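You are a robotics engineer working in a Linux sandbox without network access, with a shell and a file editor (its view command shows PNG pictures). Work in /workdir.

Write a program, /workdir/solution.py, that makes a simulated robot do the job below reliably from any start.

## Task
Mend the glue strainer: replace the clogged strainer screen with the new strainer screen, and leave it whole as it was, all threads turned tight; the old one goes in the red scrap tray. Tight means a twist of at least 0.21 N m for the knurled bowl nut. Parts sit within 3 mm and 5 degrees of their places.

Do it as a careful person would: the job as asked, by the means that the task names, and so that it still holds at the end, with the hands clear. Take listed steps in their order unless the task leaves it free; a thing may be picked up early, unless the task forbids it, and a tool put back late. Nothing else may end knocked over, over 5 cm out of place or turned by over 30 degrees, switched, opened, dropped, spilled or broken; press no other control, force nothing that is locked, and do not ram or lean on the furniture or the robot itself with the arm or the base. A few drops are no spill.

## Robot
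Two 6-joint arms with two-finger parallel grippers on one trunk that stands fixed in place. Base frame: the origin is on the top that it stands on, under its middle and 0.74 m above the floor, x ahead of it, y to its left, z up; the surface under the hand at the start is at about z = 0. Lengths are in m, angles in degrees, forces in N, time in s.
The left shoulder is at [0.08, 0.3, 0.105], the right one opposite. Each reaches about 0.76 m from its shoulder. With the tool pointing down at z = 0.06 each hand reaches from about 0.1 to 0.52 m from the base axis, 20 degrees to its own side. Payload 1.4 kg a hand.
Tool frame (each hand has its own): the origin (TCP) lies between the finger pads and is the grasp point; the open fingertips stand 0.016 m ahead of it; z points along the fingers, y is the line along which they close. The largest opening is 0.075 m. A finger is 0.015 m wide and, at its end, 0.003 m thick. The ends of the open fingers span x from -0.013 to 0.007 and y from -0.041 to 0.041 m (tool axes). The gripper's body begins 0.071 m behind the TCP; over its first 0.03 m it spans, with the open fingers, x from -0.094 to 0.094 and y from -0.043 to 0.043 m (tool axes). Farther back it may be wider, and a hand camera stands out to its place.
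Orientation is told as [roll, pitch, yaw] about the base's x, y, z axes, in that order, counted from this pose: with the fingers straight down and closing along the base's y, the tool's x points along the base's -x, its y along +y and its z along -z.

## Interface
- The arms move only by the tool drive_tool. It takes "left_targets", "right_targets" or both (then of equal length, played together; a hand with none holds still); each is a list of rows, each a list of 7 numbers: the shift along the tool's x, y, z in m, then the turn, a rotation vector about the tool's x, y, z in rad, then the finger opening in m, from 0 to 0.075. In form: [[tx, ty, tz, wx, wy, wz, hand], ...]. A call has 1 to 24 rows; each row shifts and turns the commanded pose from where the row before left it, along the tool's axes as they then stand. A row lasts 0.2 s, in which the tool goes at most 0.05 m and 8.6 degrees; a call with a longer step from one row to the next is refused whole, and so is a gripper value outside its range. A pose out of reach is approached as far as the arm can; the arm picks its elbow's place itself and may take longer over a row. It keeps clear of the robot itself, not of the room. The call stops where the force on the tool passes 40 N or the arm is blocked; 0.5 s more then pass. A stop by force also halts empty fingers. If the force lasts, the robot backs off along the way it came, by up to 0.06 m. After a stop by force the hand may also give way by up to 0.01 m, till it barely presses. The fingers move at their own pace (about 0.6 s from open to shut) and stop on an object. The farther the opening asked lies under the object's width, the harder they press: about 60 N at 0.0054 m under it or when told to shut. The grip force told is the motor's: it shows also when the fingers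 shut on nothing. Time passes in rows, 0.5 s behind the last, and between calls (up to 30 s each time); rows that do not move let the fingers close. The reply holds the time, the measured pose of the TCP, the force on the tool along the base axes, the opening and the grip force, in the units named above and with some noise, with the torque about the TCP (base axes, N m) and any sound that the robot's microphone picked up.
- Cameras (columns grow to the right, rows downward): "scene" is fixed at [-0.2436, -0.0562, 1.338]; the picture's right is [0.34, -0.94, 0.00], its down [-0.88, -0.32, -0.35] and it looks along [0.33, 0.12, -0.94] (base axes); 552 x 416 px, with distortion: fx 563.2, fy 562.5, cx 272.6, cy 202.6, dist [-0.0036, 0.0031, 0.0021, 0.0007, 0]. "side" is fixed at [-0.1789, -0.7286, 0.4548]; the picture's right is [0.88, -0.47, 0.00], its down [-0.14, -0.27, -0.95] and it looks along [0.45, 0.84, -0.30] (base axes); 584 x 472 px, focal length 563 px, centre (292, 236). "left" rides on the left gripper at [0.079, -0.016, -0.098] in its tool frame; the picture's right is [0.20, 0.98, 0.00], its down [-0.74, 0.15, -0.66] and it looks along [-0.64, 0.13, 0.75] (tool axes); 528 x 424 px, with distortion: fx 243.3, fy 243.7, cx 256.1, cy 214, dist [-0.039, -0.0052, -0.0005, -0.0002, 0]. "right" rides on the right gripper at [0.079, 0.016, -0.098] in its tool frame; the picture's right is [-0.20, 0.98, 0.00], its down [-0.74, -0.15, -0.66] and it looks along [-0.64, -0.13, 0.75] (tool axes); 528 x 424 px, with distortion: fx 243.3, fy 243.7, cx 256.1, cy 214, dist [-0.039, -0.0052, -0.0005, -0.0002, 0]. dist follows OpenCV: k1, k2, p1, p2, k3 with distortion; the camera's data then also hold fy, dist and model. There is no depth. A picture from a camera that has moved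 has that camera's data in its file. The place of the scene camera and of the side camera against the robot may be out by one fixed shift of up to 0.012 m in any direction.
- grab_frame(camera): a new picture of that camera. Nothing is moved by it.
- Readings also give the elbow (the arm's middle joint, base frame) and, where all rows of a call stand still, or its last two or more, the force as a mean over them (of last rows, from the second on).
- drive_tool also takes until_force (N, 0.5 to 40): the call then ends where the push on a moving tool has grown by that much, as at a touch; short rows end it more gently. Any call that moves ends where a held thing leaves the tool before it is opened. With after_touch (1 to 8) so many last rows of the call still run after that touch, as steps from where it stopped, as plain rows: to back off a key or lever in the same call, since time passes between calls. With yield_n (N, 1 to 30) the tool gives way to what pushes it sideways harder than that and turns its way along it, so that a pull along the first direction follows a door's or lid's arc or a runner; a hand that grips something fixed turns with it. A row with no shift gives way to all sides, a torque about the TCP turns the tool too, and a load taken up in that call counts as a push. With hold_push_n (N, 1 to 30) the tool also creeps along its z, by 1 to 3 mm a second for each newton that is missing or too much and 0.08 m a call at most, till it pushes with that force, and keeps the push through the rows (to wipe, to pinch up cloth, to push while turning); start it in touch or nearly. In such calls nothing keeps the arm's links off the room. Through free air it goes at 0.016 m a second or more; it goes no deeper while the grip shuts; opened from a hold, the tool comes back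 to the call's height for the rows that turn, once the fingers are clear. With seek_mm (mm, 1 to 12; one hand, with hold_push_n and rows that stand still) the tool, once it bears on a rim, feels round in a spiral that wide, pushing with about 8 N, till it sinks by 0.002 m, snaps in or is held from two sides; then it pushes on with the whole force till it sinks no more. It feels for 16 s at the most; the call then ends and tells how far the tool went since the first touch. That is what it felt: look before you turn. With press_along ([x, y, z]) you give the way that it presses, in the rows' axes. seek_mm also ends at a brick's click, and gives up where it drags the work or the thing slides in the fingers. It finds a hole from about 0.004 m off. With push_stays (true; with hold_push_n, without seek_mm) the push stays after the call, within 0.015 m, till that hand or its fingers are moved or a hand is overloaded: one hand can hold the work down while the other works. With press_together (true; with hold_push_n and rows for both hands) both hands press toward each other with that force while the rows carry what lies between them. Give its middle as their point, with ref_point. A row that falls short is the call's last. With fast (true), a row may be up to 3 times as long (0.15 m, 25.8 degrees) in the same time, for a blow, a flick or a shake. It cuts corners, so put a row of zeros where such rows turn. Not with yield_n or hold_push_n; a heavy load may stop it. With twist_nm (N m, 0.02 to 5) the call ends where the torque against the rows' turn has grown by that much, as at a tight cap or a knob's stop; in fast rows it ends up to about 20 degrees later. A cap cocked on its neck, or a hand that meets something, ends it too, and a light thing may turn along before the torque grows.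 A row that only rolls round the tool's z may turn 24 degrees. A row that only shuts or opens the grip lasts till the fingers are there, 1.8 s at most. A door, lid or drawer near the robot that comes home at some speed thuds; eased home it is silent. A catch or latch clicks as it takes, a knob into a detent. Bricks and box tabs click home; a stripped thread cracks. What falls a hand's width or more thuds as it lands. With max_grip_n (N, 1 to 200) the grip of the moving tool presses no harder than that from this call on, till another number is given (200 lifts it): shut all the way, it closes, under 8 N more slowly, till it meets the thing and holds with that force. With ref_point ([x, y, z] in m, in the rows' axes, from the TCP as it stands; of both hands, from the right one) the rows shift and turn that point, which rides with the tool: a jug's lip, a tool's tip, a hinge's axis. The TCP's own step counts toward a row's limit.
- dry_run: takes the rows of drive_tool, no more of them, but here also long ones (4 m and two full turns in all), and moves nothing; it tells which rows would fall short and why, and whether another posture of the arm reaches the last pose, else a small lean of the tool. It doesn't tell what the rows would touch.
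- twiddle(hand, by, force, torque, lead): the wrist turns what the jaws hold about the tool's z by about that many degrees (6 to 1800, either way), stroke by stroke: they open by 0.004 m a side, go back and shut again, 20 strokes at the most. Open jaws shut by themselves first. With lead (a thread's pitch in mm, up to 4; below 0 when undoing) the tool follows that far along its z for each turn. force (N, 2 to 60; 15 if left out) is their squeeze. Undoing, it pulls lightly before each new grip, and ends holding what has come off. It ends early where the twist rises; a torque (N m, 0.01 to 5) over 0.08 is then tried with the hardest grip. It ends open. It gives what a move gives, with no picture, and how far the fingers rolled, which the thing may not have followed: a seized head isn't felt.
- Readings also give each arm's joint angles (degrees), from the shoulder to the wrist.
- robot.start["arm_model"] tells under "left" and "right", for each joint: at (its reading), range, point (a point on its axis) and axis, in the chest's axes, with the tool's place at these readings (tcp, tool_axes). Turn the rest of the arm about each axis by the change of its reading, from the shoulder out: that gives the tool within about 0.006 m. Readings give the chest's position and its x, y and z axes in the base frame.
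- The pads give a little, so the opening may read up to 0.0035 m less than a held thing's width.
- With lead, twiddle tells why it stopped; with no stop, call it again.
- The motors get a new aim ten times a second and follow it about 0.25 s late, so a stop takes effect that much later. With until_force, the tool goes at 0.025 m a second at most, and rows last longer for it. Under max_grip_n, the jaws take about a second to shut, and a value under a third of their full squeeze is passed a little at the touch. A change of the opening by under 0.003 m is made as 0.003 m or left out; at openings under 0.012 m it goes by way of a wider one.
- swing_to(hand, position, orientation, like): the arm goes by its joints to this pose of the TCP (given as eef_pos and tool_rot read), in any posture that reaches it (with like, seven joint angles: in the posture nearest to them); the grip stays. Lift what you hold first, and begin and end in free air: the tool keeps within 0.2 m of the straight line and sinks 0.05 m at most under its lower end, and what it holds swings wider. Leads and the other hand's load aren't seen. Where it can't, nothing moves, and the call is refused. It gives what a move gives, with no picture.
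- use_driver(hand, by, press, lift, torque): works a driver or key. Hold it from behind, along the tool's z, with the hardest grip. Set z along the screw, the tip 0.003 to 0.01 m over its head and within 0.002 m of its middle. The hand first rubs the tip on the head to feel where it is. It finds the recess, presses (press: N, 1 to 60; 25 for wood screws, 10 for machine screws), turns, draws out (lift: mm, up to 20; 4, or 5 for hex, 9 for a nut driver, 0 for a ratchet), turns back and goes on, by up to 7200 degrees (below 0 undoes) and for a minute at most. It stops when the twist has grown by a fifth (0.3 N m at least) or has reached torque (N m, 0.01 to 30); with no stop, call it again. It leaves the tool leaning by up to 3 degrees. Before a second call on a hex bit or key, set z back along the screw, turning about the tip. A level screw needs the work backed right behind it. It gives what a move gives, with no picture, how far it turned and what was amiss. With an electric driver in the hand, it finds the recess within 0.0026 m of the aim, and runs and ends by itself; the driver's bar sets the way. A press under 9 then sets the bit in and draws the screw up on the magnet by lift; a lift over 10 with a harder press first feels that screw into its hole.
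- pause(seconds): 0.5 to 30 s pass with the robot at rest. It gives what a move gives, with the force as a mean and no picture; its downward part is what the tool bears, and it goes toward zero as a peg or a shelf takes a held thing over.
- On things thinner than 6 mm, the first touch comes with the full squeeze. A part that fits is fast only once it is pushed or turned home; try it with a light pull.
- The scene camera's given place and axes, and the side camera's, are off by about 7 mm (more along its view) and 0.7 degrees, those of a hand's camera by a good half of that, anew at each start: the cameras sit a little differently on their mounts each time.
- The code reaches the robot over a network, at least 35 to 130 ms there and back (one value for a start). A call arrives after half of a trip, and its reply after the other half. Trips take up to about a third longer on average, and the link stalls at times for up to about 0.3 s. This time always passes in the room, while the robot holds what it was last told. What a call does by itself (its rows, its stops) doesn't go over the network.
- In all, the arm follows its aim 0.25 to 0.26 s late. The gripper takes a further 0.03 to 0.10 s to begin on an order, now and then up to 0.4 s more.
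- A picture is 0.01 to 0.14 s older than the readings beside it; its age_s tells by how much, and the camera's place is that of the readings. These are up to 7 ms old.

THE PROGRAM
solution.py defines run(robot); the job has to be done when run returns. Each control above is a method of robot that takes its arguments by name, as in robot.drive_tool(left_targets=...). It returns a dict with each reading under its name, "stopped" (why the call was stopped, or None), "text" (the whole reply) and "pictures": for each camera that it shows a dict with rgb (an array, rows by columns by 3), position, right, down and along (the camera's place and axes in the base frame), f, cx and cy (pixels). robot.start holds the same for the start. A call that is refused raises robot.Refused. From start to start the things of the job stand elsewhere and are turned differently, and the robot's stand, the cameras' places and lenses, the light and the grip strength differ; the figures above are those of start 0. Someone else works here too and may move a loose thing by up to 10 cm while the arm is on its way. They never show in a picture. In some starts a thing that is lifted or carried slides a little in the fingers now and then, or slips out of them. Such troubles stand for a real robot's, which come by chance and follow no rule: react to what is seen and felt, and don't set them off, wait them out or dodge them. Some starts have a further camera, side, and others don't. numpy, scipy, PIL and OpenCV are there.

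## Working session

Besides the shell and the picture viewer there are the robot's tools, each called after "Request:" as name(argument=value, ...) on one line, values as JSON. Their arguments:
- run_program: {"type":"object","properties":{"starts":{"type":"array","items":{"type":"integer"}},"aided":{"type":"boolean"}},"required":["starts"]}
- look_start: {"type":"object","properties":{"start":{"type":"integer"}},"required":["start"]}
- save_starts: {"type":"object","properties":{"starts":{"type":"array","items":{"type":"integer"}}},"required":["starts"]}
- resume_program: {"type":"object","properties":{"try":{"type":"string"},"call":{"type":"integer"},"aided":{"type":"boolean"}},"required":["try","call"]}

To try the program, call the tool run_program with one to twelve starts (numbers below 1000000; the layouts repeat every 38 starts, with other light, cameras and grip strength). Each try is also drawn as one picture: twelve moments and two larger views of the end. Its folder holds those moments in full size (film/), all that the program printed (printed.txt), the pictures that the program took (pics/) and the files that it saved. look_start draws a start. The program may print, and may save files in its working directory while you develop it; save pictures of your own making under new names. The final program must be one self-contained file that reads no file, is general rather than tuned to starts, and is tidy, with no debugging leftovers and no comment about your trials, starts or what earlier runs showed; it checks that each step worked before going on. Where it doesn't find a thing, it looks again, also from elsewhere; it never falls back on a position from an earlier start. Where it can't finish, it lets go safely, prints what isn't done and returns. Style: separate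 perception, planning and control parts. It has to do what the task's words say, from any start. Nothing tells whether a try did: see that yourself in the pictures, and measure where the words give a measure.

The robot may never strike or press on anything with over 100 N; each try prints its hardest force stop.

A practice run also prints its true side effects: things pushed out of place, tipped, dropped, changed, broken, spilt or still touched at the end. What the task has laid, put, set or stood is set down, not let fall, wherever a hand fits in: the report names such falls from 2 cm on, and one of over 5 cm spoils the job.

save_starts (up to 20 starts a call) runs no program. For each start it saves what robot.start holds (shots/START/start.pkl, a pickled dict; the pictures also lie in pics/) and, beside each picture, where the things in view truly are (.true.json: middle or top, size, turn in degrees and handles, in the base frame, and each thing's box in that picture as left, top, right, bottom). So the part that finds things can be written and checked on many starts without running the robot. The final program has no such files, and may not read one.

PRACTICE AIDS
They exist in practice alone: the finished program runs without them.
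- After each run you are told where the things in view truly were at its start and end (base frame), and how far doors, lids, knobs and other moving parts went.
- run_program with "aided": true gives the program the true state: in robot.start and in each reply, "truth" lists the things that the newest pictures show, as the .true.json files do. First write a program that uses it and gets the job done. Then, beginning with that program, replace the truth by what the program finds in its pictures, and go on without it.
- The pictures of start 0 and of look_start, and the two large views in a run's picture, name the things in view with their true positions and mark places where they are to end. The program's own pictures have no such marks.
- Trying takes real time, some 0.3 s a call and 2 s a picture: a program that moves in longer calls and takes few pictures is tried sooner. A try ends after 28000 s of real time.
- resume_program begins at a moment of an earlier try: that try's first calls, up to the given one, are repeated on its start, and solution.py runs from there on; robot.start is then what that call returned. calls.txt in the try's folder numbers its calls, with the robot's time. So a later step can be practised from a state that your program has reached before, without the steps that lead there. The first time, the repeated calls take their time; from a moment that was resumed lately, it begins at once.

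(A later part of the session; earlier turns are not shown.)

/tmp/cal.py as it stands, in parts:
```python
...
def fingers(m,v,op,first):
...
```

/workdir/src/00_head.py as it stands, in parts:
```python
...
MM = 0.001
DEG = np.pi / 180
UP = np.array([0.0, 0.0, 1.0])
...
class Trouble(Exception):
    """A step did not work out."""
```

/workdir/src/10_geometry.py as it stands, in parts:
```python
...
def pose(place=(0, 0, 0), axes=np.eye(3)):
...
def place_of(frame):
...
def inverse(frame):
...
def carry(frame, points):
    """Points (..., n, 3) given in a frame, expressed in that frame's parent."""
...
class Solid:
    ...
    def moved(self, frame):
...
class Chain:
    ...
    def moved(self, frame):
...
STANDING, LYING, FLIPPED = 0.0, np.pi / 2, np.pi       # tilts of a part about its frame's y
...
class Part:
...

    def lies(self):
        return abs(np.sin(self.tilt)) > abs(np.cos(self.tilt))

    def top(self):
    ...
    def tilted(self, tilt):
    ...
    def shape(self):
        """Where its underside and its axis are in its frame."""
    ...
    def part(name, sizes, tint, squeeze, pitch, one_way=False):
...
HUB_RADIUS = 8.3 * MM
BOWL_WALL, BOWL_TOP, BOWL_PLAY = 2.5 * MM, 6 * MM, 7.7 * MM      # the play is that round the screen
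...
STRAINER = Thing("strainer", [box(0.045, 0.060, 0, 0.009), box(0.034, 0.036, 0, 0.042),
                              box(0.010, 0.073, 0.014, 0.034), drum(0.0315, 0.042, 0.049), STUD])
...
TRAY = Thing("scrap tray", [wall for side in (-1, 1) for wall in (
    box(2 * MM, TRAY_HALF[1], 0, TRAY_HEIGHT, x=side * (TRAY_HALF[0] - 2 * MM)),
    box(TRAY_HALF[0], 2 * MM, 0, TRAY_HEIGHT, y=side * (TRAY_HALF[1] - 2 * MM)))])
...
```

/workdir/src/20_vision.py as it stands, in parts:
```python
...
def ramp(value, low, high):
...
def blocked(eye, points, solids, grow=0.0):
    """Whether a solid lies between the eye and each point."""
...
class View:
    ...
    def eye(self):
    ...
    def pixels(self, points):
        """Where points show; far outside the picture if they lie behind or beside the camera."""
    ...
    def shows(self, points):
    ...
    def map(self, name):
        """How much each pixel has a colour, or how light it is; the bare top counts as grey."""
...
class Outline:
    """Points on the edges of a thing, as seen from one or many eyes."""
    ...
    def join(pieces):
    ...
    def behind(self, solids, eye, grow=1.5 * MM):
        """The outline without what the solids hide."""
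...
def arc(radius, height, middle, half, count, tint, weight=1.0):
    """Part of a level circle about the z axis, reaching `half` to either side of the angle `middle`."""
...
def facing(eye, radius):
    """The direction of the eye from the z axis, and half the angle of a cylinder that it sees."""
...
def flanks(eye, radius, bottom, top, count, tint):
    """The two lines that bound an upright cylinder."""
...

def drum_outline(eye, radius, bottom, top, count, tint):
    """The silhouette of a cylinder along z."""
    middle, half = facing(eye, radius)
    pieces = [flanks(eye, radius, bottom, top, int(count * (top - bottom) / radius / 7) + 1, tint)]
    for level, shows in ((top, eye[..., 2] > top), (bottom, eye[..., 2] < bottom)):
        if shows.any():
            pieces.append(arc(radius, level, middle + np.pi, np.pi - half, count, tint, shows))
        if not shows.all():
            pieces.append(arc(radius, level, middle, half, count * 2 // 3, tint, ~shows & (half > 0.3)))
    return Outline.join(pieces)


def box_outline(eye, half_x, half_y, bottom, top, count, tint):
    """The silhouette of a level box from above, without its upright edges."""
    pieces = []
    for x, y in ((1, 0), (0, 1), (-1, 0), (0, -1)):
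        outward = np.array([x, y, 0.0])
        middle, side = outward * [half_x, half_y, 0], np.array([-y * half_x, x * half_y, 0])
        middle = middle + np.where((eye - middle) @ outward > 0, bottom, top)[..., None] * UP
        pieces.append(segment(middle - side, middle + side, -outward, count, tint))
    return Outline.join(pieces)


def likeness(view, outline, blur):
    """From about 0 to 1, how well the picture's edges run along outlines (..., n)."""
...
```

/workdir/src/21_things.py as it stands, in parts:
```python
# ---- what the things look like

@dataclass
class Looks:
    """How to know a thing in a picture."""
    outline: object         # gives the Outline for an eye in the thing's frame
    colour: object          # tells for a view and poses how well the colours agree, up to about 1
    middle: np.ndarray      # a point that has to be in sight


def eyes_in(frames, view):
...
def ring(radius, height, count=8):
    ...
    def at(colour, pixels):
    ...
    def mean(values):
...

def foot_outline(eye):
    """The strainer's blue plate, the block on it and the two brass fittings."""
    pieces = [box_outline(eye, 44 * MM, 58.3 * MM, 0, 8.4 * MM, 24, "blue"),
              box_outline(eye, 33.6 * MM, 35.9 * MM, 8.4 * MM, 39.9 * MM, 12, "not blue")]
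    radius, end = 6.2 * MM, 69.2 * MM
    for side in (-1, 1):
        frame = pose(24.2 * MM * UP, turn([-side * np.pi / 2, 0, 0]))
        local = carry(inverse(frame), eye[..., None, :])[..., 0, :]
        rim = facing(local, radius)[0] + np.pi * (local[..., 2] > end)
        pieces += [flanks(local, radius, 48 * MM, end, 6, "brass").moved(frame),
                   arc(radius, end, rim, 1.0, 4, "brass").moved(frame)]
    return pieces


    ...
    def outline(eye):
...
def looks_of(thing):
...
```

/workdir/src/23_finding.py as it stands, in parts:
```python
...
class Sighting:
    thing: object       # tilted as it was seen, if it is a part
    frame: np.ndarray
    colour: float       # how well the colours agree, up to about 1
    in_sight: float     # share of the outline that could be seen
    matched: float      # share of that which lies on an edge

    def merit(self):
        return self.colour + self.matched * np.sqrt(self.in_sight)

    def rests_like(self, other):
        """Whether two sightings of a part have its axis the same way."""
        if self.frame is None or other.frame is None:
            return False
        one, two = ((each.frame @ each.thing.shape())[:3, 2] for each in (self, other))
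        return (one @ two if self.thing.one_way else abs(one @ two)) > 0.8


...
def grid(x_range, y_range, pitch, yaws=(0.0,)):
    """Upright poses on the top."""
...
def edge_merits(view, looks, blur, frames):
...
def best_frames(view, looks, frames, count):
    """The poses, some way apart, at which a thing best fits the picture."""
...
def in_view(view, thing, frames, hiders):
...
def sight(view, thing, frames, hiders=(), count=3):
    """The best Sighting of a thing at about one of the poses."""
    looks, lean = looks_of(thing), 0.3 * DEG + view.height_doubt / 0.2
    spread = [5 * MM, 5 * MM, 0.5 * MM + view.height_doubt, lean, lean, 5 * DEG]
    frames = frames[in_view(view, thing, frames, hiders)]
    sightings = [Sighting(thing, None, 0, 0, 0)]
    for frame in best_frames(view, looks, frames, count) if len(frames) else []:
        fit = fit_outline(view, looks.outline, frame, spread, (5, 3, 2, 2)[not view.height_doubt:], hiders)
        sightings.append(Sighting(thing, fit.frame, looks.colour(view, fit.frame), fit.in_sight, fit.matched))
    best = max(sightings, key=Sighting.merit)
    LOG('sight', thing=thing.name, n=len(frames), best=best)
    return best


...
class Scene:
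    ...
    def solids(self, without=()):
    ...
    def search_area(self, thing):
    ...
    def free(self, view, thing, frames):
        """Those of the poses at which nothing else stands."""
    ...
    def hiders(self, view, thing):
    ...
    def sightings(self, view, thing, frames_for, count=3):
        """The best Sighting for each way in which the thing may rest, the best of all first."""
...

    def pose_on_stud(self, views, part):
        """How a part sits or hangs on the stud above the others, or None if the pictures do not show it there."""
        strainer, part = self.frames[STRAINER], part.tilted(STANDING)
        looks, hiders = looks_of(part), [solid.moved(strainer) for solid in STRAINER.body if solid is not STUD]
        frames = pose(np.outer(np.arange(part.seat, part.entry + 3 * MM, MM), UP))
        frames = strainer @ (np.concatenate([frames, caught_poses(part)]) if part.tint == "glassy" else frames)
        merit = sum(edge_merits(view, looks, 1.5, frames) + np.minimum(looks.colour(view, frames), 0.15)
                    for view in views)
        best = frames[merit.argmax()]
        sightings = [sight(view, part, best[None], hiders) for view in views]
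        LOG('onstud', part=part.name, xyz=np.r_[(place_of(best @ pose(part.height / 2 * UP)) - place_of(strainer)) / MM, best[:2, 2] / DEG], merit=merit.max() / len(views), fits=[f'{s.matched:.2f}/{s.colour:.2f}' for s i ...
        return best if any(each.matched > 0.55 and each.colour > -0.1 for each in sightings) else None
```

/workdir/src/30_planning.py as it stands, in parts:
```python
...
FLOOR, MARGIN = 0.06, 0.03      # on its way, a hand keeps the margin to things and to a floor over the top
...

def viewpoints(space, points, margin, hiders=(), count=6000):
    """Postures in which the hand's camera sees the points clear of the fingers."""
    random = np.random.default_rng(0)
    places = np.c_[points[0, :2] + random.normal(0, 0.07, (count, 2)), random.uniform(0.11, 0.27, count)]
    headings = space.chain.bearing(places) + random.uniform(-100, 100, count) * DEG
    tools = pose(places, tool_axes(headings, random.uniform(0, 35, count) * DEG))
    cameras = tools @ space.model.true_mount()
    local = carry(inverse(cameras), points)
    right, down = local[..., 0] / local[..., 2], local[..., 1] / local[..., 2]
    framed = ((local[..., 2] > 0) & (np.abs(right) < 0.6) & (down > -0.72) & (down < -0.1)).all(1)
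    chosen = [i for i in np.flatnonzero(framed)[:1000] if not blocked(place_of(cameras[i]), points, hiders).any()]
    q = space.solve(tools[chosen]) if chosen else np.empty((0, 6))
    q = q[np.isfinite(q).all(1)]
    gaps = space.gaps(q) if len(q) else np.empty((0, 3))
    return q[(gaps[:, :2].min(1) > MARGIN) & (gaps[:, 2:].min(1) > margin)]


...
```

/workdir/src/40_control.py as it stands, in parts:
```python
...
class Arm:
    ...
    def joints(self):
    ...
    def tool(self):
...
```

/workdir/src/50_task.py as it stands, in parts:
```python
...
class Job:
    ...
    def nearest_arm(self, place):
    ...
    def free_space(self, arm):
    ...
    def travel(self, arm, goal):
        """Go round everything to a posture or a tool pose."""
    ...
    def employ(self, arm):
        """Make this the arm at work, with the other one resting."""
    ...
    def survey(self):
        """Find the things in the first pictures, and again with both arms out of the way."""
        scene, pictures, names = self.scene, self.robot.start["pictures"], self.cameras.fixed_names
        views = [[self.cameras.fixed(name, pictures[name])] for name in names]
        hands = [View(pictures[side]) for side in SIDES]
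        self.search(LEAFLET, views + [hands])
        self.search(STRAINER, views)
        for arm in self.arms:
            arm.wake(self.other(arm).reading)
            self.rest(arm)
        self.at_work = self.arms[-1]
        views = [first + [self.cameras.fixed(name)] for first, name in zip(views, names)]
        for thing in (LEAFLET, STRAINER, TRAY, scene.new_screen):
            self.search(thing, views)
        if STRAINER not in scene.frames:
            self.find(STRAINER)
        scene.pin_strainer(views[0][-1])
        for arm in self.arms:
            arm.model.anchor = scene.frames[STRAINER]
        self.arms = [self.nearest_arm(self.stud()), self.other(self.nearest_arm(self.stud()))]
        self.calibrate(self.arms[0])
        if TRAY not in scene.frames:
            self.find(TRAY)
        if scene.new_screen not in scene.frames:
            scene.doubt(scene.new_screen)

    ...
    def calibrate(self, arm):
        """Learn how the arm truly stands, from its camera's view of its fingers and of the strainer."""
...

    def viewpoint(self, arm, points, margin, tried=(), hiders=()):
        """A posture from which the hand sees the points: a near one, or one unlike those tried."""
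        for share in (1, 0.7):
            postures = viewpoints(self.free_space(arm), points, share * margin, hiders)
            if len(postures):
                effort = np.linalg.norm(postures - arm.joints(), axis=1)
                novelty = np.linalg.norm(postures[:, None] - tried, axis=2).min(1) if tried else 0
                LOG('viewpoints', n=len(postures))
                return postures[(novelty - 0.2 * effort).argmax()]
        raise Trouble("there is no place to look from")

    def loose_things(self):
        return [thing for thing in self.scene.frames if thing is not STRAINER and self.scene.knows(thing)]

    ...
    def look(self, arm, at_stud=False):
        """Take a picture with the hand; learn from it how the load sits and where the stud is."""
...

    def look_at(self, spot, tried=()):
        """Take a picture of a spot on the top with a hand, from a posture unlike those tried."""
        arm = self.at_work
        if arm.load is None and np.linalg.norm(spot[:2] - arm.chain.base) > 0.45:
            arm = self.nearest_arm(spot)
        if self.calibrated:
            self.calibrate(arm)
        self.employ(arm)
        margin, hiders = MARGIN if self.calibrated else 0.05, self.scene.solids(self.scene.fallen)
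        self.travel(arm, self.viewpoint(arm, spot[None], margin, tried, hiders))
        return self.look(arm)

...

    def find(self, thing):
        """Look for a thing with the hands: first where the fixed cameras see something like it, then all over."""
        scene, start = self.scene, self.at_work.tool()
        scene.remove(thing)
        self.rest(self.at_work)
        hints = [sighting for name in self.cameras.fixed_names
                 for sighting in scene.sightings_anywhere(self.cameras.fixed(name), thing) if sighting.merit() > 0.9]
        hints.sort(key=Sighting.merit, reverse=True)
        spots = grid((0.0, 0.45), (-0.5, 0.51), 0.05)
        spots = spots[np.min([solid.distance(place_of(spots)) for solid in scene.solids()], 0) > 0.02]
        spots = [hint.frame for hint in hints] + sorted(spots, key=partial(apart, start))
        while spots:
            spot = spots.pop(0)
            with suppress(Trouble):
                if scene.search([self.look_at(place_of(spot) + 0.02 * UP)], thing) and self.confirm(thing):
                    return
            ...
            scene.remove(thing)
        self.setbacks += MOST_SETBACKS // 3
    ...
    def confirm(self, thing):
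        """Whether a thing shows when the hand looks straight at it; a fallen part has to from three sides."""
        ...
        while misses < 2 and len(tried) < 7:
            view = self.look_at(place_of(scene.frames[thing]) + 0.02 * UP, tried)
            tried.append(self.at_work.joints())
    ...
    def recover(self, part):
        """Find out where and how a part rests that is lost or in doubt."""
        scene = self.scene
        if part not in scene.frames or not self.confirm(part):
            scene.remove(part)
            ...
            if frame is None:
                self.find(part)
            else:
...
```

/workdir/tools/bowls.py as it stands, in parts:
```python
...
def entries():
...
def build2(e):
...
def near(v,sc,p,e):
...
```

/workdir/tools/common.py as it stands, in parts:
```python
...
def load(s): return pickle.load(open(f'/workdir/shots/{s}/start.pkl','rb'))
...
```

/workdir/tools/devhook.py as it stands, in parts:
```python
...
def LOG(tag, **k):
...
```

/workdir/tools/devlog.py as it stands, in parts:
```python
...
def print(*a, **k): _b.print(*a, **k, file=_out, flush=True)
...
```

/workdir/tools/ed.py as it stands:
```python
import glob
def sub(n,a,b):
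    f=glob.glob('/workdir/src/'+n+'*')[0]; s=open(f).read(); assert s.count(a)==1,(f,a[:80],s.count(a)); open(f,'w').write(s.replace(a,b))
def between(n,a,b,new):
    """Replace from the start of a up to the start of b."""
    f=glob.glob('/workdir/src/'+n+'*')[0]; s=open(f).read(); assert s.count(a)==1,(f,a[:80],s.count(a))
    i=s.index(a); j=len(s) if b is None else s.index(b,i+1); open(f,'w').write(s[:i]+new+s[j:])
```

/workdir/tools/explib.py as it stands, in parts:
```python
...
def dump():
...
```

```bash
cd /workdir && export OMP_NUM_THREADS=1 && cat > /tmp/g1.py <<'EOF'
_pc=part_colour
def glass_colour(part, view, frames, lid=0.8, wu=0.5, pen=0.0, neg=0.3, wl=1.0):
    frames = frames @ part.shape()
    rim = drum_outline(eyes_in(frames, view), part.radius, 0, part.height, 12, "any")
    centre = view.pixels(carry(frames, np.outer([part.height], UP) / 2))
    spokes = view.pixels(carry(frames, rim.points)) - centre
    inner, outer = centre + 0.75 * spokes, centre + 1.25 * spokes
    on_lid = rim.points[..., 2] == part.height
    weight = rim.weight[..., 0] * view.at(view.open, inner) * view.at(view.open, outer)
    if 'gb' not in view.maps:
        logs=np.log(view.rgb+8); view.maps['gb']=cv2.GaussianBlur(logs[...,1]-logs[...,2],(0,0),1.2)
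    step = lambda m: view.at(m, inner) - view.at(m, outer)
    s = np.clip((0.04 - np.hypot(step(view.map("glassy")) - 0.04, wu * step(view.maps['gb']))) / 0.02, -neg, 1)
    s = np.maximum(s, np.where(on_lid, lid * ramp(step(view.map("level")), 0.0, 0.1), -1)) if lid else s
    s = s - pen * view.at(view.map('coloured'), inner)
    w = np.where(on_lid, wl, 1.0)
    return (s * weight * w).sum(-1) / np.maximum((weight * w).sum(-1), 0.6 * (rim.weight[..., 0] * w).sum(-1))
def part_colour(part, view, frames): return glass_colour(part, view, frames) if part.tint == "glassy" else _pc(part, view, frames)
EOF
cat > /tmp/b4.py <<'EOF'
"""Collect candidate fits."""
import sys,time; sys.path.insert(0,'/workdir/tools')
from bowls import *
from multiprocessing import Pool
g=cen.g; exec(open('/tmp/g1.py').read(),g); new,old=g['part_colour'],g['_pc']
N=[e for e in pickle.load(open('/tmp/neg23.pkl','rb')) if e['cam'] in('left','right') and e['n']<440]
P=entries(); seen={}; P=[e for e in P if seen.setdefault(e['run'],[]).append(1) or len(seen[e['run']])<=4]
D=P+N[::2]+[e for e in N[1::2] if e['n'] in (320,322,324,326,340,354,356,361,368,378)]
def one(e):
    v,sc,p=build2(e); c,yaw,t=e['true']; out=[]; lies=45<t<135
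    for f in (new,old):
        g['part_colour']=f
        s=near(v,sc,p,e)
        if s.frame is not None and s.in_sight>0.85 and np.linalg.norm(c-v.eye())<0.45: out.append(('true',s.thing.tilt,s.frame))
        for gs in (p.tilted(STANDING),p.tilted(LYING)):
            fr=grid(*sc.search_area(gs)); fr=sc.free(v,p,fr[np.linalg.norm(place_of(fr)-v.eye(),axis=1)<0.45]); fr=fr[in_view(v,gs,fr,sc.hiders(v,p))]
            if not len(fr): continue
            lk=looks_of(gs); close=np.linalg.norm(place_of(fr)[:,:2]-c[:2],axis=1)<0.07
            for kind,some in (('false',fr[~close]),('wrong',fr[close] if gs.lies()!=lies else fr[:0])):
                for F in best_frames(v,lk,some,3) if len(some) else []: out.append((kind,gs.tilt,F))
    return out
with Pool(2) as pool: R=pool.map(one,D,4)
pickle.dump(list(zip(D,R)),open('/tmp/cands.pkl','wb')); print(len(D))
EOF
time python /tmp/b4.py
```

```text
144
real	5m20.333s
user	10m12.095s
sys	0m6.171s
```

```bash
cd /workdir && export OMP_NUM_THREADS=1 && ls -la /tmp/cands.pkl && cat > /tmp/b5.py <<'EOF'
"""Refit the stored candidates with a given outline; store features."""
import sys,time; sys.path.insert(0,'/workdir/tools')
from bowls import *
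from multiprocessing import Pool
g=cen.g; exec(open('/tmp/g1.py').read(),g)
for f in sys.argv[1:]: exec(open(f).read(),g)
C=pickle.load(open('/tmp/cands.pkl','rb'))
VAR=g.get('VAR',{'old':g['_pc'],'new':g['glass_colour'],'nolid':partial(g['glass_colour'],lid=0,wl=0.3),'pen':partial(g['glass_colour'],pen=1.0,lid=0,wl=0.3),'neg':partial(g['glass_colour'],neg=1.0,lid=0,wl=0.3),'lid.3':partial(g['glass_colour'],wl=0.3),'wu0':partial(g['glass_colour'],wu=0,lid=0,wl=0.3)})
def one(i):
    e,cs=C[i]; v,sc,p=build2(e); out=[]; hid=sc.hiders(v,p); lean=0.3*DEG+v.height_doubt/0.2
    for kind,tilt,F in cs:
        gs=p.tilted(tilt); lk=g['looks_of'](gs)
        fit=g['fit_outline'](v,lk.outline,F,[5*MM,5*MM,0.5*MM+v.height_doubt,lean,lean,5*DEG],(5,3,2,2),hid)
        o=lk.outline(eyes_in(fit.frame,v)).moved(fit.frame).behind(hid,v.eye()); o.weight=o.weight*v.shows(o.points)[:,None]
        out.append((kind,dict(m=fit.matched*np.sqrt(fit.in_sight),l=float(likeness(v,o,1.0))*np.sqrt(fit.in_sight),**{k:float(f(gs,v,fit.frame)) for k,f in VAR.items()})))
    return out
with Pool(2) as pool: R=pool.map(one,range(len(C)),4)
pickle.dump(R,open('/tmp/feat.pkl','wb'))
pc=lambda x,q: np.round(np.percentile(x,q),2).tolist()
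def rep(name,f):
    best=lambda r,k: max([f(x) for kk,x in r if kk==k],default=None)
    T=[best(r,'true') for r in R if best(r,'true') is not None]; F=[best(r,'false') for r in R if best(r,'false') is not None]
    W=[best(r,'true')-best(r,'wrong') for r in R if best(r,'true') is not None and best(r,'wrong') is not None]
    auc=np.mean(np.array(T)[:,None]<np.array(F)[None])
    print(f'{name:14} err {auc:.3f} true',pc(T,[0,5,10,25,50]),'false',pc(F,[100,95,90,50]),'tilt',pc(W,[0,5,25]))
rep('m',lambda x:x['m']); rep('l',lambda x:x['l'])
for k in VAR: rep(k,lambda x:x[k]); rep(k+'+m',lambda x:x[k]+x['m']); rep(k+'+m+l',lambda x:x[k]+x['m']+x['l'])
EOF
time python /tmp/b5.py
```

```text
-rw-r--r-- 1 agent agent 101861829 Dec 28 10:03 /tmp/cands.pkl
m              err 0.008 true [0.41, 0.46, 0.52, 0.61, 0.68] false [0.55, 0.47, 0.45, 0.31] tilt [-0.08, 0.13, 0.27]
l              err 0.013 true [0.32, 0.41, 0.45, 0.54, 0.58] false [0.5, 0.43, 0.39, 0.27] tilt [0.17, 0.19, 0.24]
old            err 0.321 true [0.05, 0.24, 0.41, 0.62, 0.78] false [0.95, 0.86, 0.81, 0.64] tilt [-0.61, -0.39, -0.14]
old+m          err 0.076 true [0.54, 0.86, 1.0, 1.23, 1.49] false [1.27, 1.15, 1.09, 0.87] tilt [-0.35, -0.12, 0.2]
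old+m+l        err 0.013 true [1.12, 1.46, 1.55, 1.76, 2.01] false [1.58, 1.41, 1.33, 1.08] tilt [-0.12, 0.17, 0.51]
new            err 0.089 true [0.43, 0.54, 0.67, 0.82, 0.88] false [0.89, 0.79, 0.76, 0.6] tilt [-0.25, -0.14, -0.01]
new+m          err 0.007 true [0.88, 1.26, 1.33, 1.46, 1.55] false [1.21, 1.12, 1.04, 0.76] tilt [0.12, 0.21, 0.32]
new+m+l        err 0.000 true [1.52, 1.67, 1.82, 1.98, 2.12] false [1.58, 1.46, 1.37, 0.94] tilt [0.34, 0.47, 0.65]
nolid          err 0.109 true [0.14, 0.43, 0.57, 0.76, 0.83] false [0.96, 0.76, 0.73, 0.51] tilt [-0.39, -0.26, -0.06]
nolid+m        err 0.015 true [0.59, 1.1, 1.26, 1.42, 1.5] false [1.28, 1.08, 1.01, 0.66] tilt [-0.11, 0.13, 0.27]
nolid+m+l      err 0.002 true [1.23, 1.61, 1.76, 1.95, 2.07] false [1.49, 1.42, 1.29, 0.83] tilt [0.13, 0.37, 0.58]
pen            err 0.105 true [0.14, 0.43, 0.57, 0.76, 0.83] false [0.96, 0.76, 0.72, 0.49] tilt [-0.39, -0.26, -0.06]
pen+m          err 0.015 true [0.59, 1.1, 1.26, 1.42, 1.5] false [1.28, 1.08, 1.01, 0.65] tilt [-0.11, 0.13, 0.27]
pen+m+l        err 0.002 true [1.23, 1.61, 1.76, 1.95, 2.07] false [1.49, 1.42, 1.29, 0.82] tilt [0.13, 0.37, 0.58]
neg            err 0.119 true [0.06, 0.29, 0.49, 0.72, 0.8] false [0.96, 0.76, 0.68, 0.44] tilt [-0.52, -0.35, -0.06]
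neg+m          err 0.017 true [0.52, 0.95, 1.17, 1.39, 1.48] false [1.23, 1.01, 0.92, 0.6] tilt [-0.17, 0.03, 0.22]
neg+m+l        err 0.003 true [1.15, 1.53, 1.65, 1.9, 2.04] false [1.48, 1.33, 1.21, 0.73] tilt [0.07, 0.34, 0.55]
lid.3          err 0.094 true [0.26, 0.48, 0.65, 0.81, 0.89] false [0.96, 0.79, 0.75, 0.55] tilt [-0.33, -0.16, -0.0]
lid.3+m        err 0.011 true [0.71, 1.18, 1.31, 1.48, 1.55] false [1.31, 1.1, 1.01, 0.71] tilt [0.02, 0.17, 0.33]
lid.3+m+l      err 0.002 true [1.35, 1.63, 1.81, 2.02, 2.13] false [1.55, 1.45, 1.32, 0.89] tilt [0.26, 0.42, 0.61]
wu0            err 0.102 true [0.15, 0.47, 0.64, 0.78, 0.85] false [0.98, 0.78, 0.75, 0.55] tilt [-0.34, -0.19, -0.05]
wu0+m          err 0.015 true [0.6, 1.19, 1.3, 1.42, 1.52] false [1.29, 1.11, 1.03, 0.72] tilt [-0.1, 0.13, 0.27]
wu0+m+l        err 0.002 true [1.24, 1.67, 1.8, 1.95, 2.08] false [1.53, 1.42, 1.33, 0.88] tilt [0.14, 0.39, 0.58]
real	0m30.417s
user	0m58.448s
sys	0m1.044s
```

```bash
cd /workdir && export OMP_NUM_THREADS=1 && sed -i "s/^for k in VAR: rep.*/for k in VAR: rep(k+' .65+m+.6l',lambda x:0.65*x[k]+x['m']+0.6*x['l']); rep(k+' .6+m+.8l',lambda x:0.6*x[k]+x['m']+0.8*x['l'])/" /tmp/b5.py && cat > /tmp/g2.py <<'EOF'
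VAR={'new':glass_colour,'wu0':partial(glass_colour,wu=0)}
EOF
cat > /tmp/g3.py <<'EOF'
_po=part_outline
def bowl_outline(part, eye, count=36, lidtint="any", hole=0.5, inner=0.0):
    shape, radius, height = part.shape(), part.radius, part.height
    eye = carry(inverse(shape), eye[..., None, :])[..., 0, :]
    (middle, half), above, below = facing(eye, radius), eye[..., 2] > height, eye[..., 2] < 0
    aside = half > 0.3
    pieces = [flanks(eye, radius, 0, height, 16, "glassy"),
              arc(radius, height, middle + np.pi, np.pi - half, count, lidtint, np.where(above, 1, 0.0)),
              arc(radius, height, middle, half, count * 2 // 3, lidtint, np.where(above, 0.5, 1) * aside),
              arc(radius, 0, middle + np.pi, np.pi - half, count, "glassy", below),
              arc(radius, 0, middle, half, count * 2 // 3, "glassy", ~below * aside),
              arc(radius, 0, middle, half, count // 2, "any", 0.5 * below * aside),
              arc(radius - BOWL_WALL, 0, middle, np.pi, count, "any", 0.5),
              arc(radius, height - BOWL_TOP, middle, half, count // 2, "any", 0.5 * aside)]
    if hole: pieces.append(arc(part.hole, height, middle, np.pi, 8, "any", hole * above))
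    if inner: pieces.append(flanks(eye, radius - BOWL_WALL, 0, height, 8, "any"))
    return Outline.join(pieces).moved(shape)
def part_outline(part, eye, count=36): return bowl_outline(part, eye, **KW) if part.tint=='glassy' else _po(part, eye, count)
EOF
python /tmp/b5.py /tmp/g2.py; for kw in "hole=0" "hole=1.0" "hole=1.0,inner=1" "hole=1.0,lidtint='light'"; do echo "KW=dict($kw)" > /tmp/g4.py; echo $kw; python /tmp/b5.py /tmp/g2.py /tmp/g3.py /tmp/g4.py | grep -v "+.8l"; done
```

```text
m              err 0.008 true [0.41, 0.46, 0.52, 0.61, 0.68] false [0.55, 0.47, 0.45, 0.31] tilt [-0.08, 0.13, 0.27]
l              err 0.013 true [0.32, 0.41, 0.45, 0.54, 0.58] false [0.5, 0.43, 0.39, 0.27] tilt [0.17, 0.19, 0.24]
new .65+m+.6l  err 0.000 true [1.12, 1.26, 1.37, 1.5, 1.58] false [1.15, 1.09, 1.03, 0.69] tilt [0.19, 0.35, 0.49]
new .6+m+.8l   err 0.000 true [1.22, 1.3, 1.42, 1.56, 1.65] false [1.21, 1.13, 1.06, 0.72] tilt [0.22, 0.41, 0.54]
wu0 .65+m+.6l  err 0.000 true [1.12, 1.27, 1.39, 1.5, 1.58] false [1.16, 1.09, 1.05, 0.71] tilt [0.19, 0.36, 0.5]
wu0 .6+m+.8l   err 0.000 true [1.23, 1.31, 1.44, 1.58, 1.65] false [1.23, 1.13, 1.08, 0.74] tilt [0.23, 0.4, 0.54]
hole=0
m              err 0.003 true [0.49, 0.54, 0.59, 0.67, 0.74] false [0.62, 0.49, 0.46, 0.34] tilt [0.08, 0.15, 0.29]
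l              err 0.013 true [0.32, 0.41, 0.44, 0.54, 0.59] false [0.49, 0.42, 0.4, 0.27] tilt [0.17, 0.19, 0.24]
new .65+m+.6l  err 0.000 true [1.2, 1.32, 1.38, 1.51, 1.65] false [1.19, 1.11, 1.02, 0.73] tilt [0.22, 0.41, 0.5]
wu0 .65+m+.6l  err 0.000 true [1.23, 1.33, 1.41, 1.52, 1.66] false [1.19, 1.11, 1.06, 0.75] tilt [0.24, 0.41, 0.51]
hole=1.0
m              err 0.002 true [0.49, 0.55, 0.61, 0.68, 0.74] false [0.61, 0.49, 0.46, 0.34] tilt [0.09, 0.18, 0.3]
l              err 0.015 true [0.31, 0.41, 0.44, 0.54, 0.57] false [0.49, 0.43, 0.4, 0.27] tilt [0.16, 0.19, 0.23]
new .65+m+.6l  err 0.000 true [1.2, 1.32, 1.37, 1.51, 1.65] false [1.19, 1.11, 1.04, 0.73] tilt [0.29, 0.4, 0.51]
wu0 .65+m+.6l  err 0.000 true [1.23, 1.33, 1.39, 1.52, 1.66] false [1.19, 1.12, 1.07, 0.75] tilt [0.31, 0.4, 0.51]
hole=1.0,inner=1
m              err 0.001 true [0.46, 0.53, 0.58, 0.66, 0.73] false [0.56, 0.47, 0.45, 0.33] tilt [0.09, 0.2, 0.3]
l              err 0.012 true [0.31, 0.4, 0.43, 0.53, 0.57] false [0.48, 0.42, 0.38, 0.26] tilt [0.17, 0.19, 0.24]
new .65+m+.6l  err 0.000 true [1.22, 1.3, 1.36, 1.5, 1.64] false [1.16, 1.07, 0.99, 0.73] tilt [0.31, 0.4, 0.52]
wu0 .65+m+.6l  err 0.000 true [1.24, 1.33, 1.38, 1.5, 1.64] false [1.16, 1.07, 1.01, 0.74] tilt [0.32, 0.4, 0.53]
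hole=1.0,lidtint='light'
m              err 0.003 true [0.46, 0.49, 0.54, 0.63, 0.68] false [0.55, 0.45, 0.42, 0.29] tilt [0.05, 0.15, 0.27]
l              err 0.014 true [0.32, 0.41, 0.44, 0.54, 0.57] false [0.51, 0.43, 0.4, 0.27] tilt [0.16, 0.19, 0.23]
new .65+m+.6l  err 0.000 true [1.15, 1.29, 1.32, 1.47, 1.6] false [1.17, 1.06, 0.98, 0.68] tilt [0.27, 0.38, 0.49]
wu0 .65+m+.6l  err 0.000 true [1.17, 1.29, 1.33, 1.49, 1.61] false [1.17, 1.07, 1.0, 0.71] tilt [0.28, 0.38, 0.48]
```

```bash
cd /workdir && export OMP_NUM_THREADS=1 && cat > /tmp/e.py <<'EOF'
import sys; sys.path.insert(0,'/workdir/tools')
from ed import *
between('20','def drum_outline','def box_outline','''def drum_outline(eye, radius, bottom, top, count, tint, top_tint=None):
    """The silhouette of a cylinder along z."""
    middle, half = facing(eye, radius)
    pieces = [flanks(eye, radius, bottom, top, int(count * (top - bottom) / radius / 7) + 1, tint)]
    for level, shows, end_tint in ((top, eye[..., 2] > top, top_tint or tint), (bottom, eye[..., 2] < bottom, tint)):
        if shows.any():
            pieces.append(arc(radius, level, middle + np.pi, np.pi - half, count, end_tint, shows))
        if not shows.all():
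            pieces.append(arc(radius, level, middle, half, count * 2 // 3, end_tint, ~shows & (half > 0.3)))
    return Outline.join(pieces)


''')
between('21','def part_outline','def foot_outline','''def part_outline(part, eye, count=36):
    """A part's silhouette, the rim and the hole of the end that shows, and what is seen through the bowl."""
    shape, radius = part.shape(), part.radius
    eye = carry(inverse(shape), eye[..., None, :])[..., 0, :]
    (middle, half), above, below = facing(eye, radius), eye[..., 2] > part.height, eye[..., 2] < 0
    pieces = [drum_outline(eye, radius, part.hub, part.height, count, part.tint, "any" if part.is_clear() else None)]
    for rim, end, shows in ((part.height, part.height, above), (part.hub, 0, below)):
        if shows.any():
            pieces.append(arc(radius, rim, middle, half, count // 2, "any", 0.5 * shows * (half > 0.3)))
        if shows.any() and (end or not part.is_clear()):
            pieces.append(arc(part.hole, end, middle, np.pi, int(count * part.hole / radius) + 2,
                              "dark" if part.tint in ("brass", "any") else "any", shows))
    if part.hub and below.any():
        pieces.append(arc(HUB_RADIUS, 0, middle, np.pi, count // 4, "any", 0.5 * below))
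    if part.is_clear():
        pieces += [arc(radius - BOWL_WALL, 0, middle, np.pi, count, "any", 0.5),
                   arc(radius, part.height - BOWL_TOP, middle, half, count // 2, "any", 0.5 * (half > 0.3))]
    return Outline.join(pieces).moved(shape)


def part_colour(part, view, frames):
    """How well the colours just inside and outside a part's silhouette suit it."""
    frames = frames @ part.shape()
    eyes = eyes_in(frames, view)
    rim = drum_outline(eyes, part.radius, part.hub, part.height, 12, "any")
    centre = view.pixels(carry(frames, np.outer([part.hub + part.height], UP) / 2))
    spokes = view.pixels(carry(frames, rim.points)) - centre
    inner, outer = centre + 0.75 * spokes, centre + 1.3 * spokes
    weight = rim.weight[..., 0] * view.at(view.open, inner)

    def at(colour, pixels):
        return view.at(view.map(colour), pixels)

    def step(colour):
        return (at(colour, inner) - at(colour, outer)) * view.at(view.open, outer)

    def mean(values):
        return (values * weight).sum(-1) / np.maximum(weight.sum(-1), 0.6 * rim.weight.sum((-2, -1)))

    if part.is_clear():
        tinged = np.clip(2 - 2 * np.abs(step("glassy") / BOWL_TINGE - 1), -0.3, 1)
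        gleams = np.where(rim.points[..., 2] == part.height, 0.8 * ramp(step("level"), 0, 0.1), -1)
        return 0.65 * mean(np.maximum(tinged, gleams))
    if part.tint == "any":
        tinted = -mean(at("coloured", inner))
    else:
        tinted = mean(at(part.tint, inner) - 0.7 * at(part.tint, outer))
    if part.tint in ("red", "blue"):
        return tinted
    end = np.multiply.outer(part.height * (eyes[..., 2] > 0), UP)[..., None, :]
    hole, wall = (at("level", view.pixels(carry(frames, ring(radius, 0) + end))).mean(-1)
                  for radius in (part.hole / 2, part.hole + 2 * MM))
    dark_hole = ramp(wall - hole, 0.1, 0.9) * (np.abs(eyes[..., 2] - part.height / 2) > part.height / 2)
    if part.tint == "brass":
        return 0.75 * tinted + 0.35 * dark_hole
    lighter = mean(np.clip(step("level") / 0.15, -1, 1))
    return tinted + 0.7 * np.maximum(dark_hole, lighter * part.lies())


def part_looks(part):
    return Looks(partial(part_outline, part), partial(part_colour, part), part.top() * UP, 0.6 * part.is_clear())


''')
sub('21','''    middle: np.ndarray      # a point that has to be in sight
''','''    middle: np.ndarray      # a point that has to be in sight
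    faint: float = 0.0      # how much its faint edges have to make up for a weak colour
''')
sub('21','''# ---- what the things look like
''','''# ---- what the things look like

BOWL_TINGE = 0.04       # how much more "glassy" the bowl's wall makes what is behind it

''')
sub('10','''    def lies(self):''','''    def is_clear(self):
        return self.tint == "glassy"

    def lies(self):''')
sub('23','if part.tint == "glassy" else frames','if part.is_clear() else frames')
sub('23','''    matched: float      # share of that which lies on an edge

    def merit(self):
        return self.colour + self.matched * np.sqrt(self.in_sight)
''','''    matched: float      # share of that which lies on an edge
    faint: float = 0.0  # what faint edges add

    def merit(self):
        return self.colour + self.matched * np.sqrt(self.in_sight) + self.faint
''')
sub('23','''        sightings.append(Sighting(thing, fit.frame, looks.colour(view, fit.frame), fit.in_sight, fit.matched))
''','''        sightings.append(Sighting(thing, fit.frame, looks.colour(view, fit.frame), fit.in_sight, fit.matched,
                                  looks.faint * edge_merits(view, looks, 1.0, fit.frame)))
''')
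sub('30','''def viewpoints(space, points, margin, hiders=(), count=6000):
    """Postures in which the hand's camera sees the points clear of the fingers."""''','''def viewpoints(space, points, margin, hiders=(), count=6000):
    """Postures in which the hand's camera has the points clear of the fingers, and the first one not hidden."""''')
sub('30','not blocked(place_of(cameras[i]), points, hiders).any()]','not blocked(place_of(cameras[i]), points[0], hiders)]')
between('50','    def viewpoint(self','    def loose_things','''    def viewpoint(self, arm, points, margin, tried=(), hiders=(), unlike=np.inf):
        """A posture from which the hand sees the points: a near one, that differs from those tried by `unlike`."""
        for share in (1, 0.7):
            postures = viewpoints(self.free_space(arm), points, share * margin, hiders)
            if len(postures):
                effort = np.linalg.norm(postures - arm.joints(), axis=1)
                novelty = np.linalg.norm(postures[:, None] - tried, axis=2).min(1) if tried else 0
                LOG('viewpoints', n=len(postures))
                return postures[(np.minimum(novelty, unlike) - 0.2 * effort).argmax()]
        raise Trouble("there is no place to look from")

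''')
between('50','    def look_at(self','    def pose_on_stud','''    def look_at(self, frame, tried=()):
        """Take a picture of what is round a spot on the top, with a hand in a posture unlike those tried."""
        arm, spot = self.at_work, place_of(frame) + 0.02 * UP
        if arm.load is None and np.linalg.norm(spot[:2] - arm.chain.base) > 0.45:
            arm = self.nearest_arm(spot)
        if self.calibrated:
            self.calibrate(arm)
        self.employ(arm)
        points = spot + np.vstack([np.outer([0, 0.065], UP), ring(0.04, -0.02)])
        margin, hiders = MARGIN if self.calibrated else 0.05, self.scene.solids(self.scene.fallen)
        self.travel(arm, self.viewpoint(arm, points, margin, tried, hiders, 70 * DEG))
        return self.look(arm)

''')
sub('50','''    def find(self, thing):
        """Look for a thing with the hands: first where the fixed cameras see something like it, then all over."""
        scene, start = self.scene, self.at_work.tool()
''','''    def find(self, thing, start):
        """Look for a thing with the hands: where the fixed cameras see something like it, then all round `start`."""
        scene = self.scene
''')
sub('50','self.look_at(place_of(spot) + 0.02 * UP)','self.look_at(spot)')
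sub('50','self.look_at(place_of(scene.frames[thing]) + 0.02 * UP, tried)','self.look_at(scene.frames[thing], tried)')
sub('50','self.find(STRAINER)','self.find(STRAINER, pose())')
sub('50','''            self.find(TRAY)
        if scene''','''            self.find(TRAY, pose())
        if scene''')
sub('50','''                self.find(TRAY)
''','''                self.find(TRAY, arm.tool())
''')
sub('50','self.find(part)','self.find(part, start)')
sub('50','''        scene = self.scene
        if part not in scene.frames or not self.confirm(part):''','''        scene, start = self.scene, self.at_work.tool()
        if part not in scene.frames or not self.confirm(part):''')
EOF
python /tmp/e.py && python /tmp/t6.py bowl && python /tmp/b3.py
```

```text
12:182 bowl ON [ 0.5 -0.4 83. ] t0 | True [ 0.  0. 83.  0.  0.] 0.68 0.84/0.37 0.74/0.28
14:187 bowl off | False [-1.5  3.2 89.2  2.4 -5.3] 0.34 0.30/0.01 0.17/0.15
 2:166 bowl off | False [-2.6  2.4 86.2  4.3 -3.9] 0.30 0.24/0.05 0.09/0.02
24:168 bowl off | False [ 0.  0. 83.  0.  0.] 0.39 0.18/0.04 0.18/0.03
25:184 bowl off | False [ 0.  0. 85.  0.  0.] 0.37 0.24/0.08 0.21/0.05
26:169 bowl ON [ -2.6  -3.7 106. ] t17 | True [ -2.8  -3.  105.3 -11.8 -12.9] 0.63 0.73/0.35 0.65/0.28
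28:164 bowl ON [ 1.7  3.1 89. ] t6 | True [ 0.   3.5 86.2 -0.  -5.8] 0.67 0.75/0.33 0.55/0.29
 3:181 bowl off | False [-3.4  1.1 89.2  5.5 -1.8] 0.41 0.25/0.12 0.32/0.12
30:192 bowl ? | False [ 0.  0. 84.  0.  0.] 0.28 0.15/-0.03 0.24/0.05
 4:175 bowl off | False [ 0.  0. 83.  0.  0.] 0.45 0.37/0.04 0.28/0.01
 6:170 bowl ON [  2.9   4.9 105. ] t19 | True [  1.4   4.5 104.8   5.7  17.7] 0.63 0.73/0.14 0.00/0.00
true 84 merit [1.17, 1.27, 1.38, 1.47, 1.63] col [0.23, 0.33, 0.4, 0.49, 0.54] match [0.47, 0.54, 0.6, 0.68, 0.75]
  worst | 20_31:176 0.48+0.54 | 20_31:157 0.49+0.51 | 19_24:168 0.56+0.49 | 20_23:326 0.33+0.64 | 20_23:365 0.23+0.65 | 19_24:178 0.33+0.55 | 20_31:253 0.52+0.53
search: found [1.17, 1.29, 1.4, 1.48, 1.63] margin to wrong tilt [0.24, 0.29, 0.35, 0.45, 0.63]
false | [1.23, 1.17, 1.12, 0.94, 0.77] | 20_32:148 0.41+0.60 | 18_19:252 0.55+0.53 | 20_35:155 0.53+0.48 | 18_11:244 0.49+0.46 | 18_21:149 0.51+0.43
```

```bash
cd /workdir && ls && ls runs | tail -5 && cat build.py && wc -l src/*.py
```

```text
build.py
exp1.py
exp2.py
exp3.py
exp4.py
exp5.py
exp6.py
exp7.py
exp8.py
exp9.py
old
pics
runs
shots
solution.py
src
start0
tools
view
020_start34
020_start35
020_start36
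020_start37
020_start9
import sys,glob,re
mode=sys.argv[1]
s='\n\n\n'.join(open(f).read().strip('\n') for f in sorted(glob.glob('/workdir/src/*.py')))+'\n'
if mode=='final':
    s=re.sub(r'^ *LOG\(.*\n','',s,flags=re.M).replace('except Trouble as trouble:\n                self.recover','except Trouble:\n                self.recover')
else:
    s+=open('/workdir/tools/devlog.py').read()+open('/workdir/tools/devhook.py').read()
    for a in sys.argv[2:]:
        if ':' in a: r,n=a.split(':'); s+=f"REPLAY=({glob.glob('/workdir/runs/'+r+'*')[0]+'/calls.pkl'!r},{n})\n"
        else: s+=open(a).read()
open('/workdir/solution.py','w').write(s); compile(s,'solution.py','exec'); print(len(s.splitlines()),'lines')
    29 src/00_head.py
   334 src/10_geometry.py
   272 src/20_vision.py
   214 src/21_things.py
   133 src/22_model.py
   306 src/23_finding.py
   283 src/30_planning.py
   176 src/40_control.py
   767 src/50_task.py
  2514 total
```

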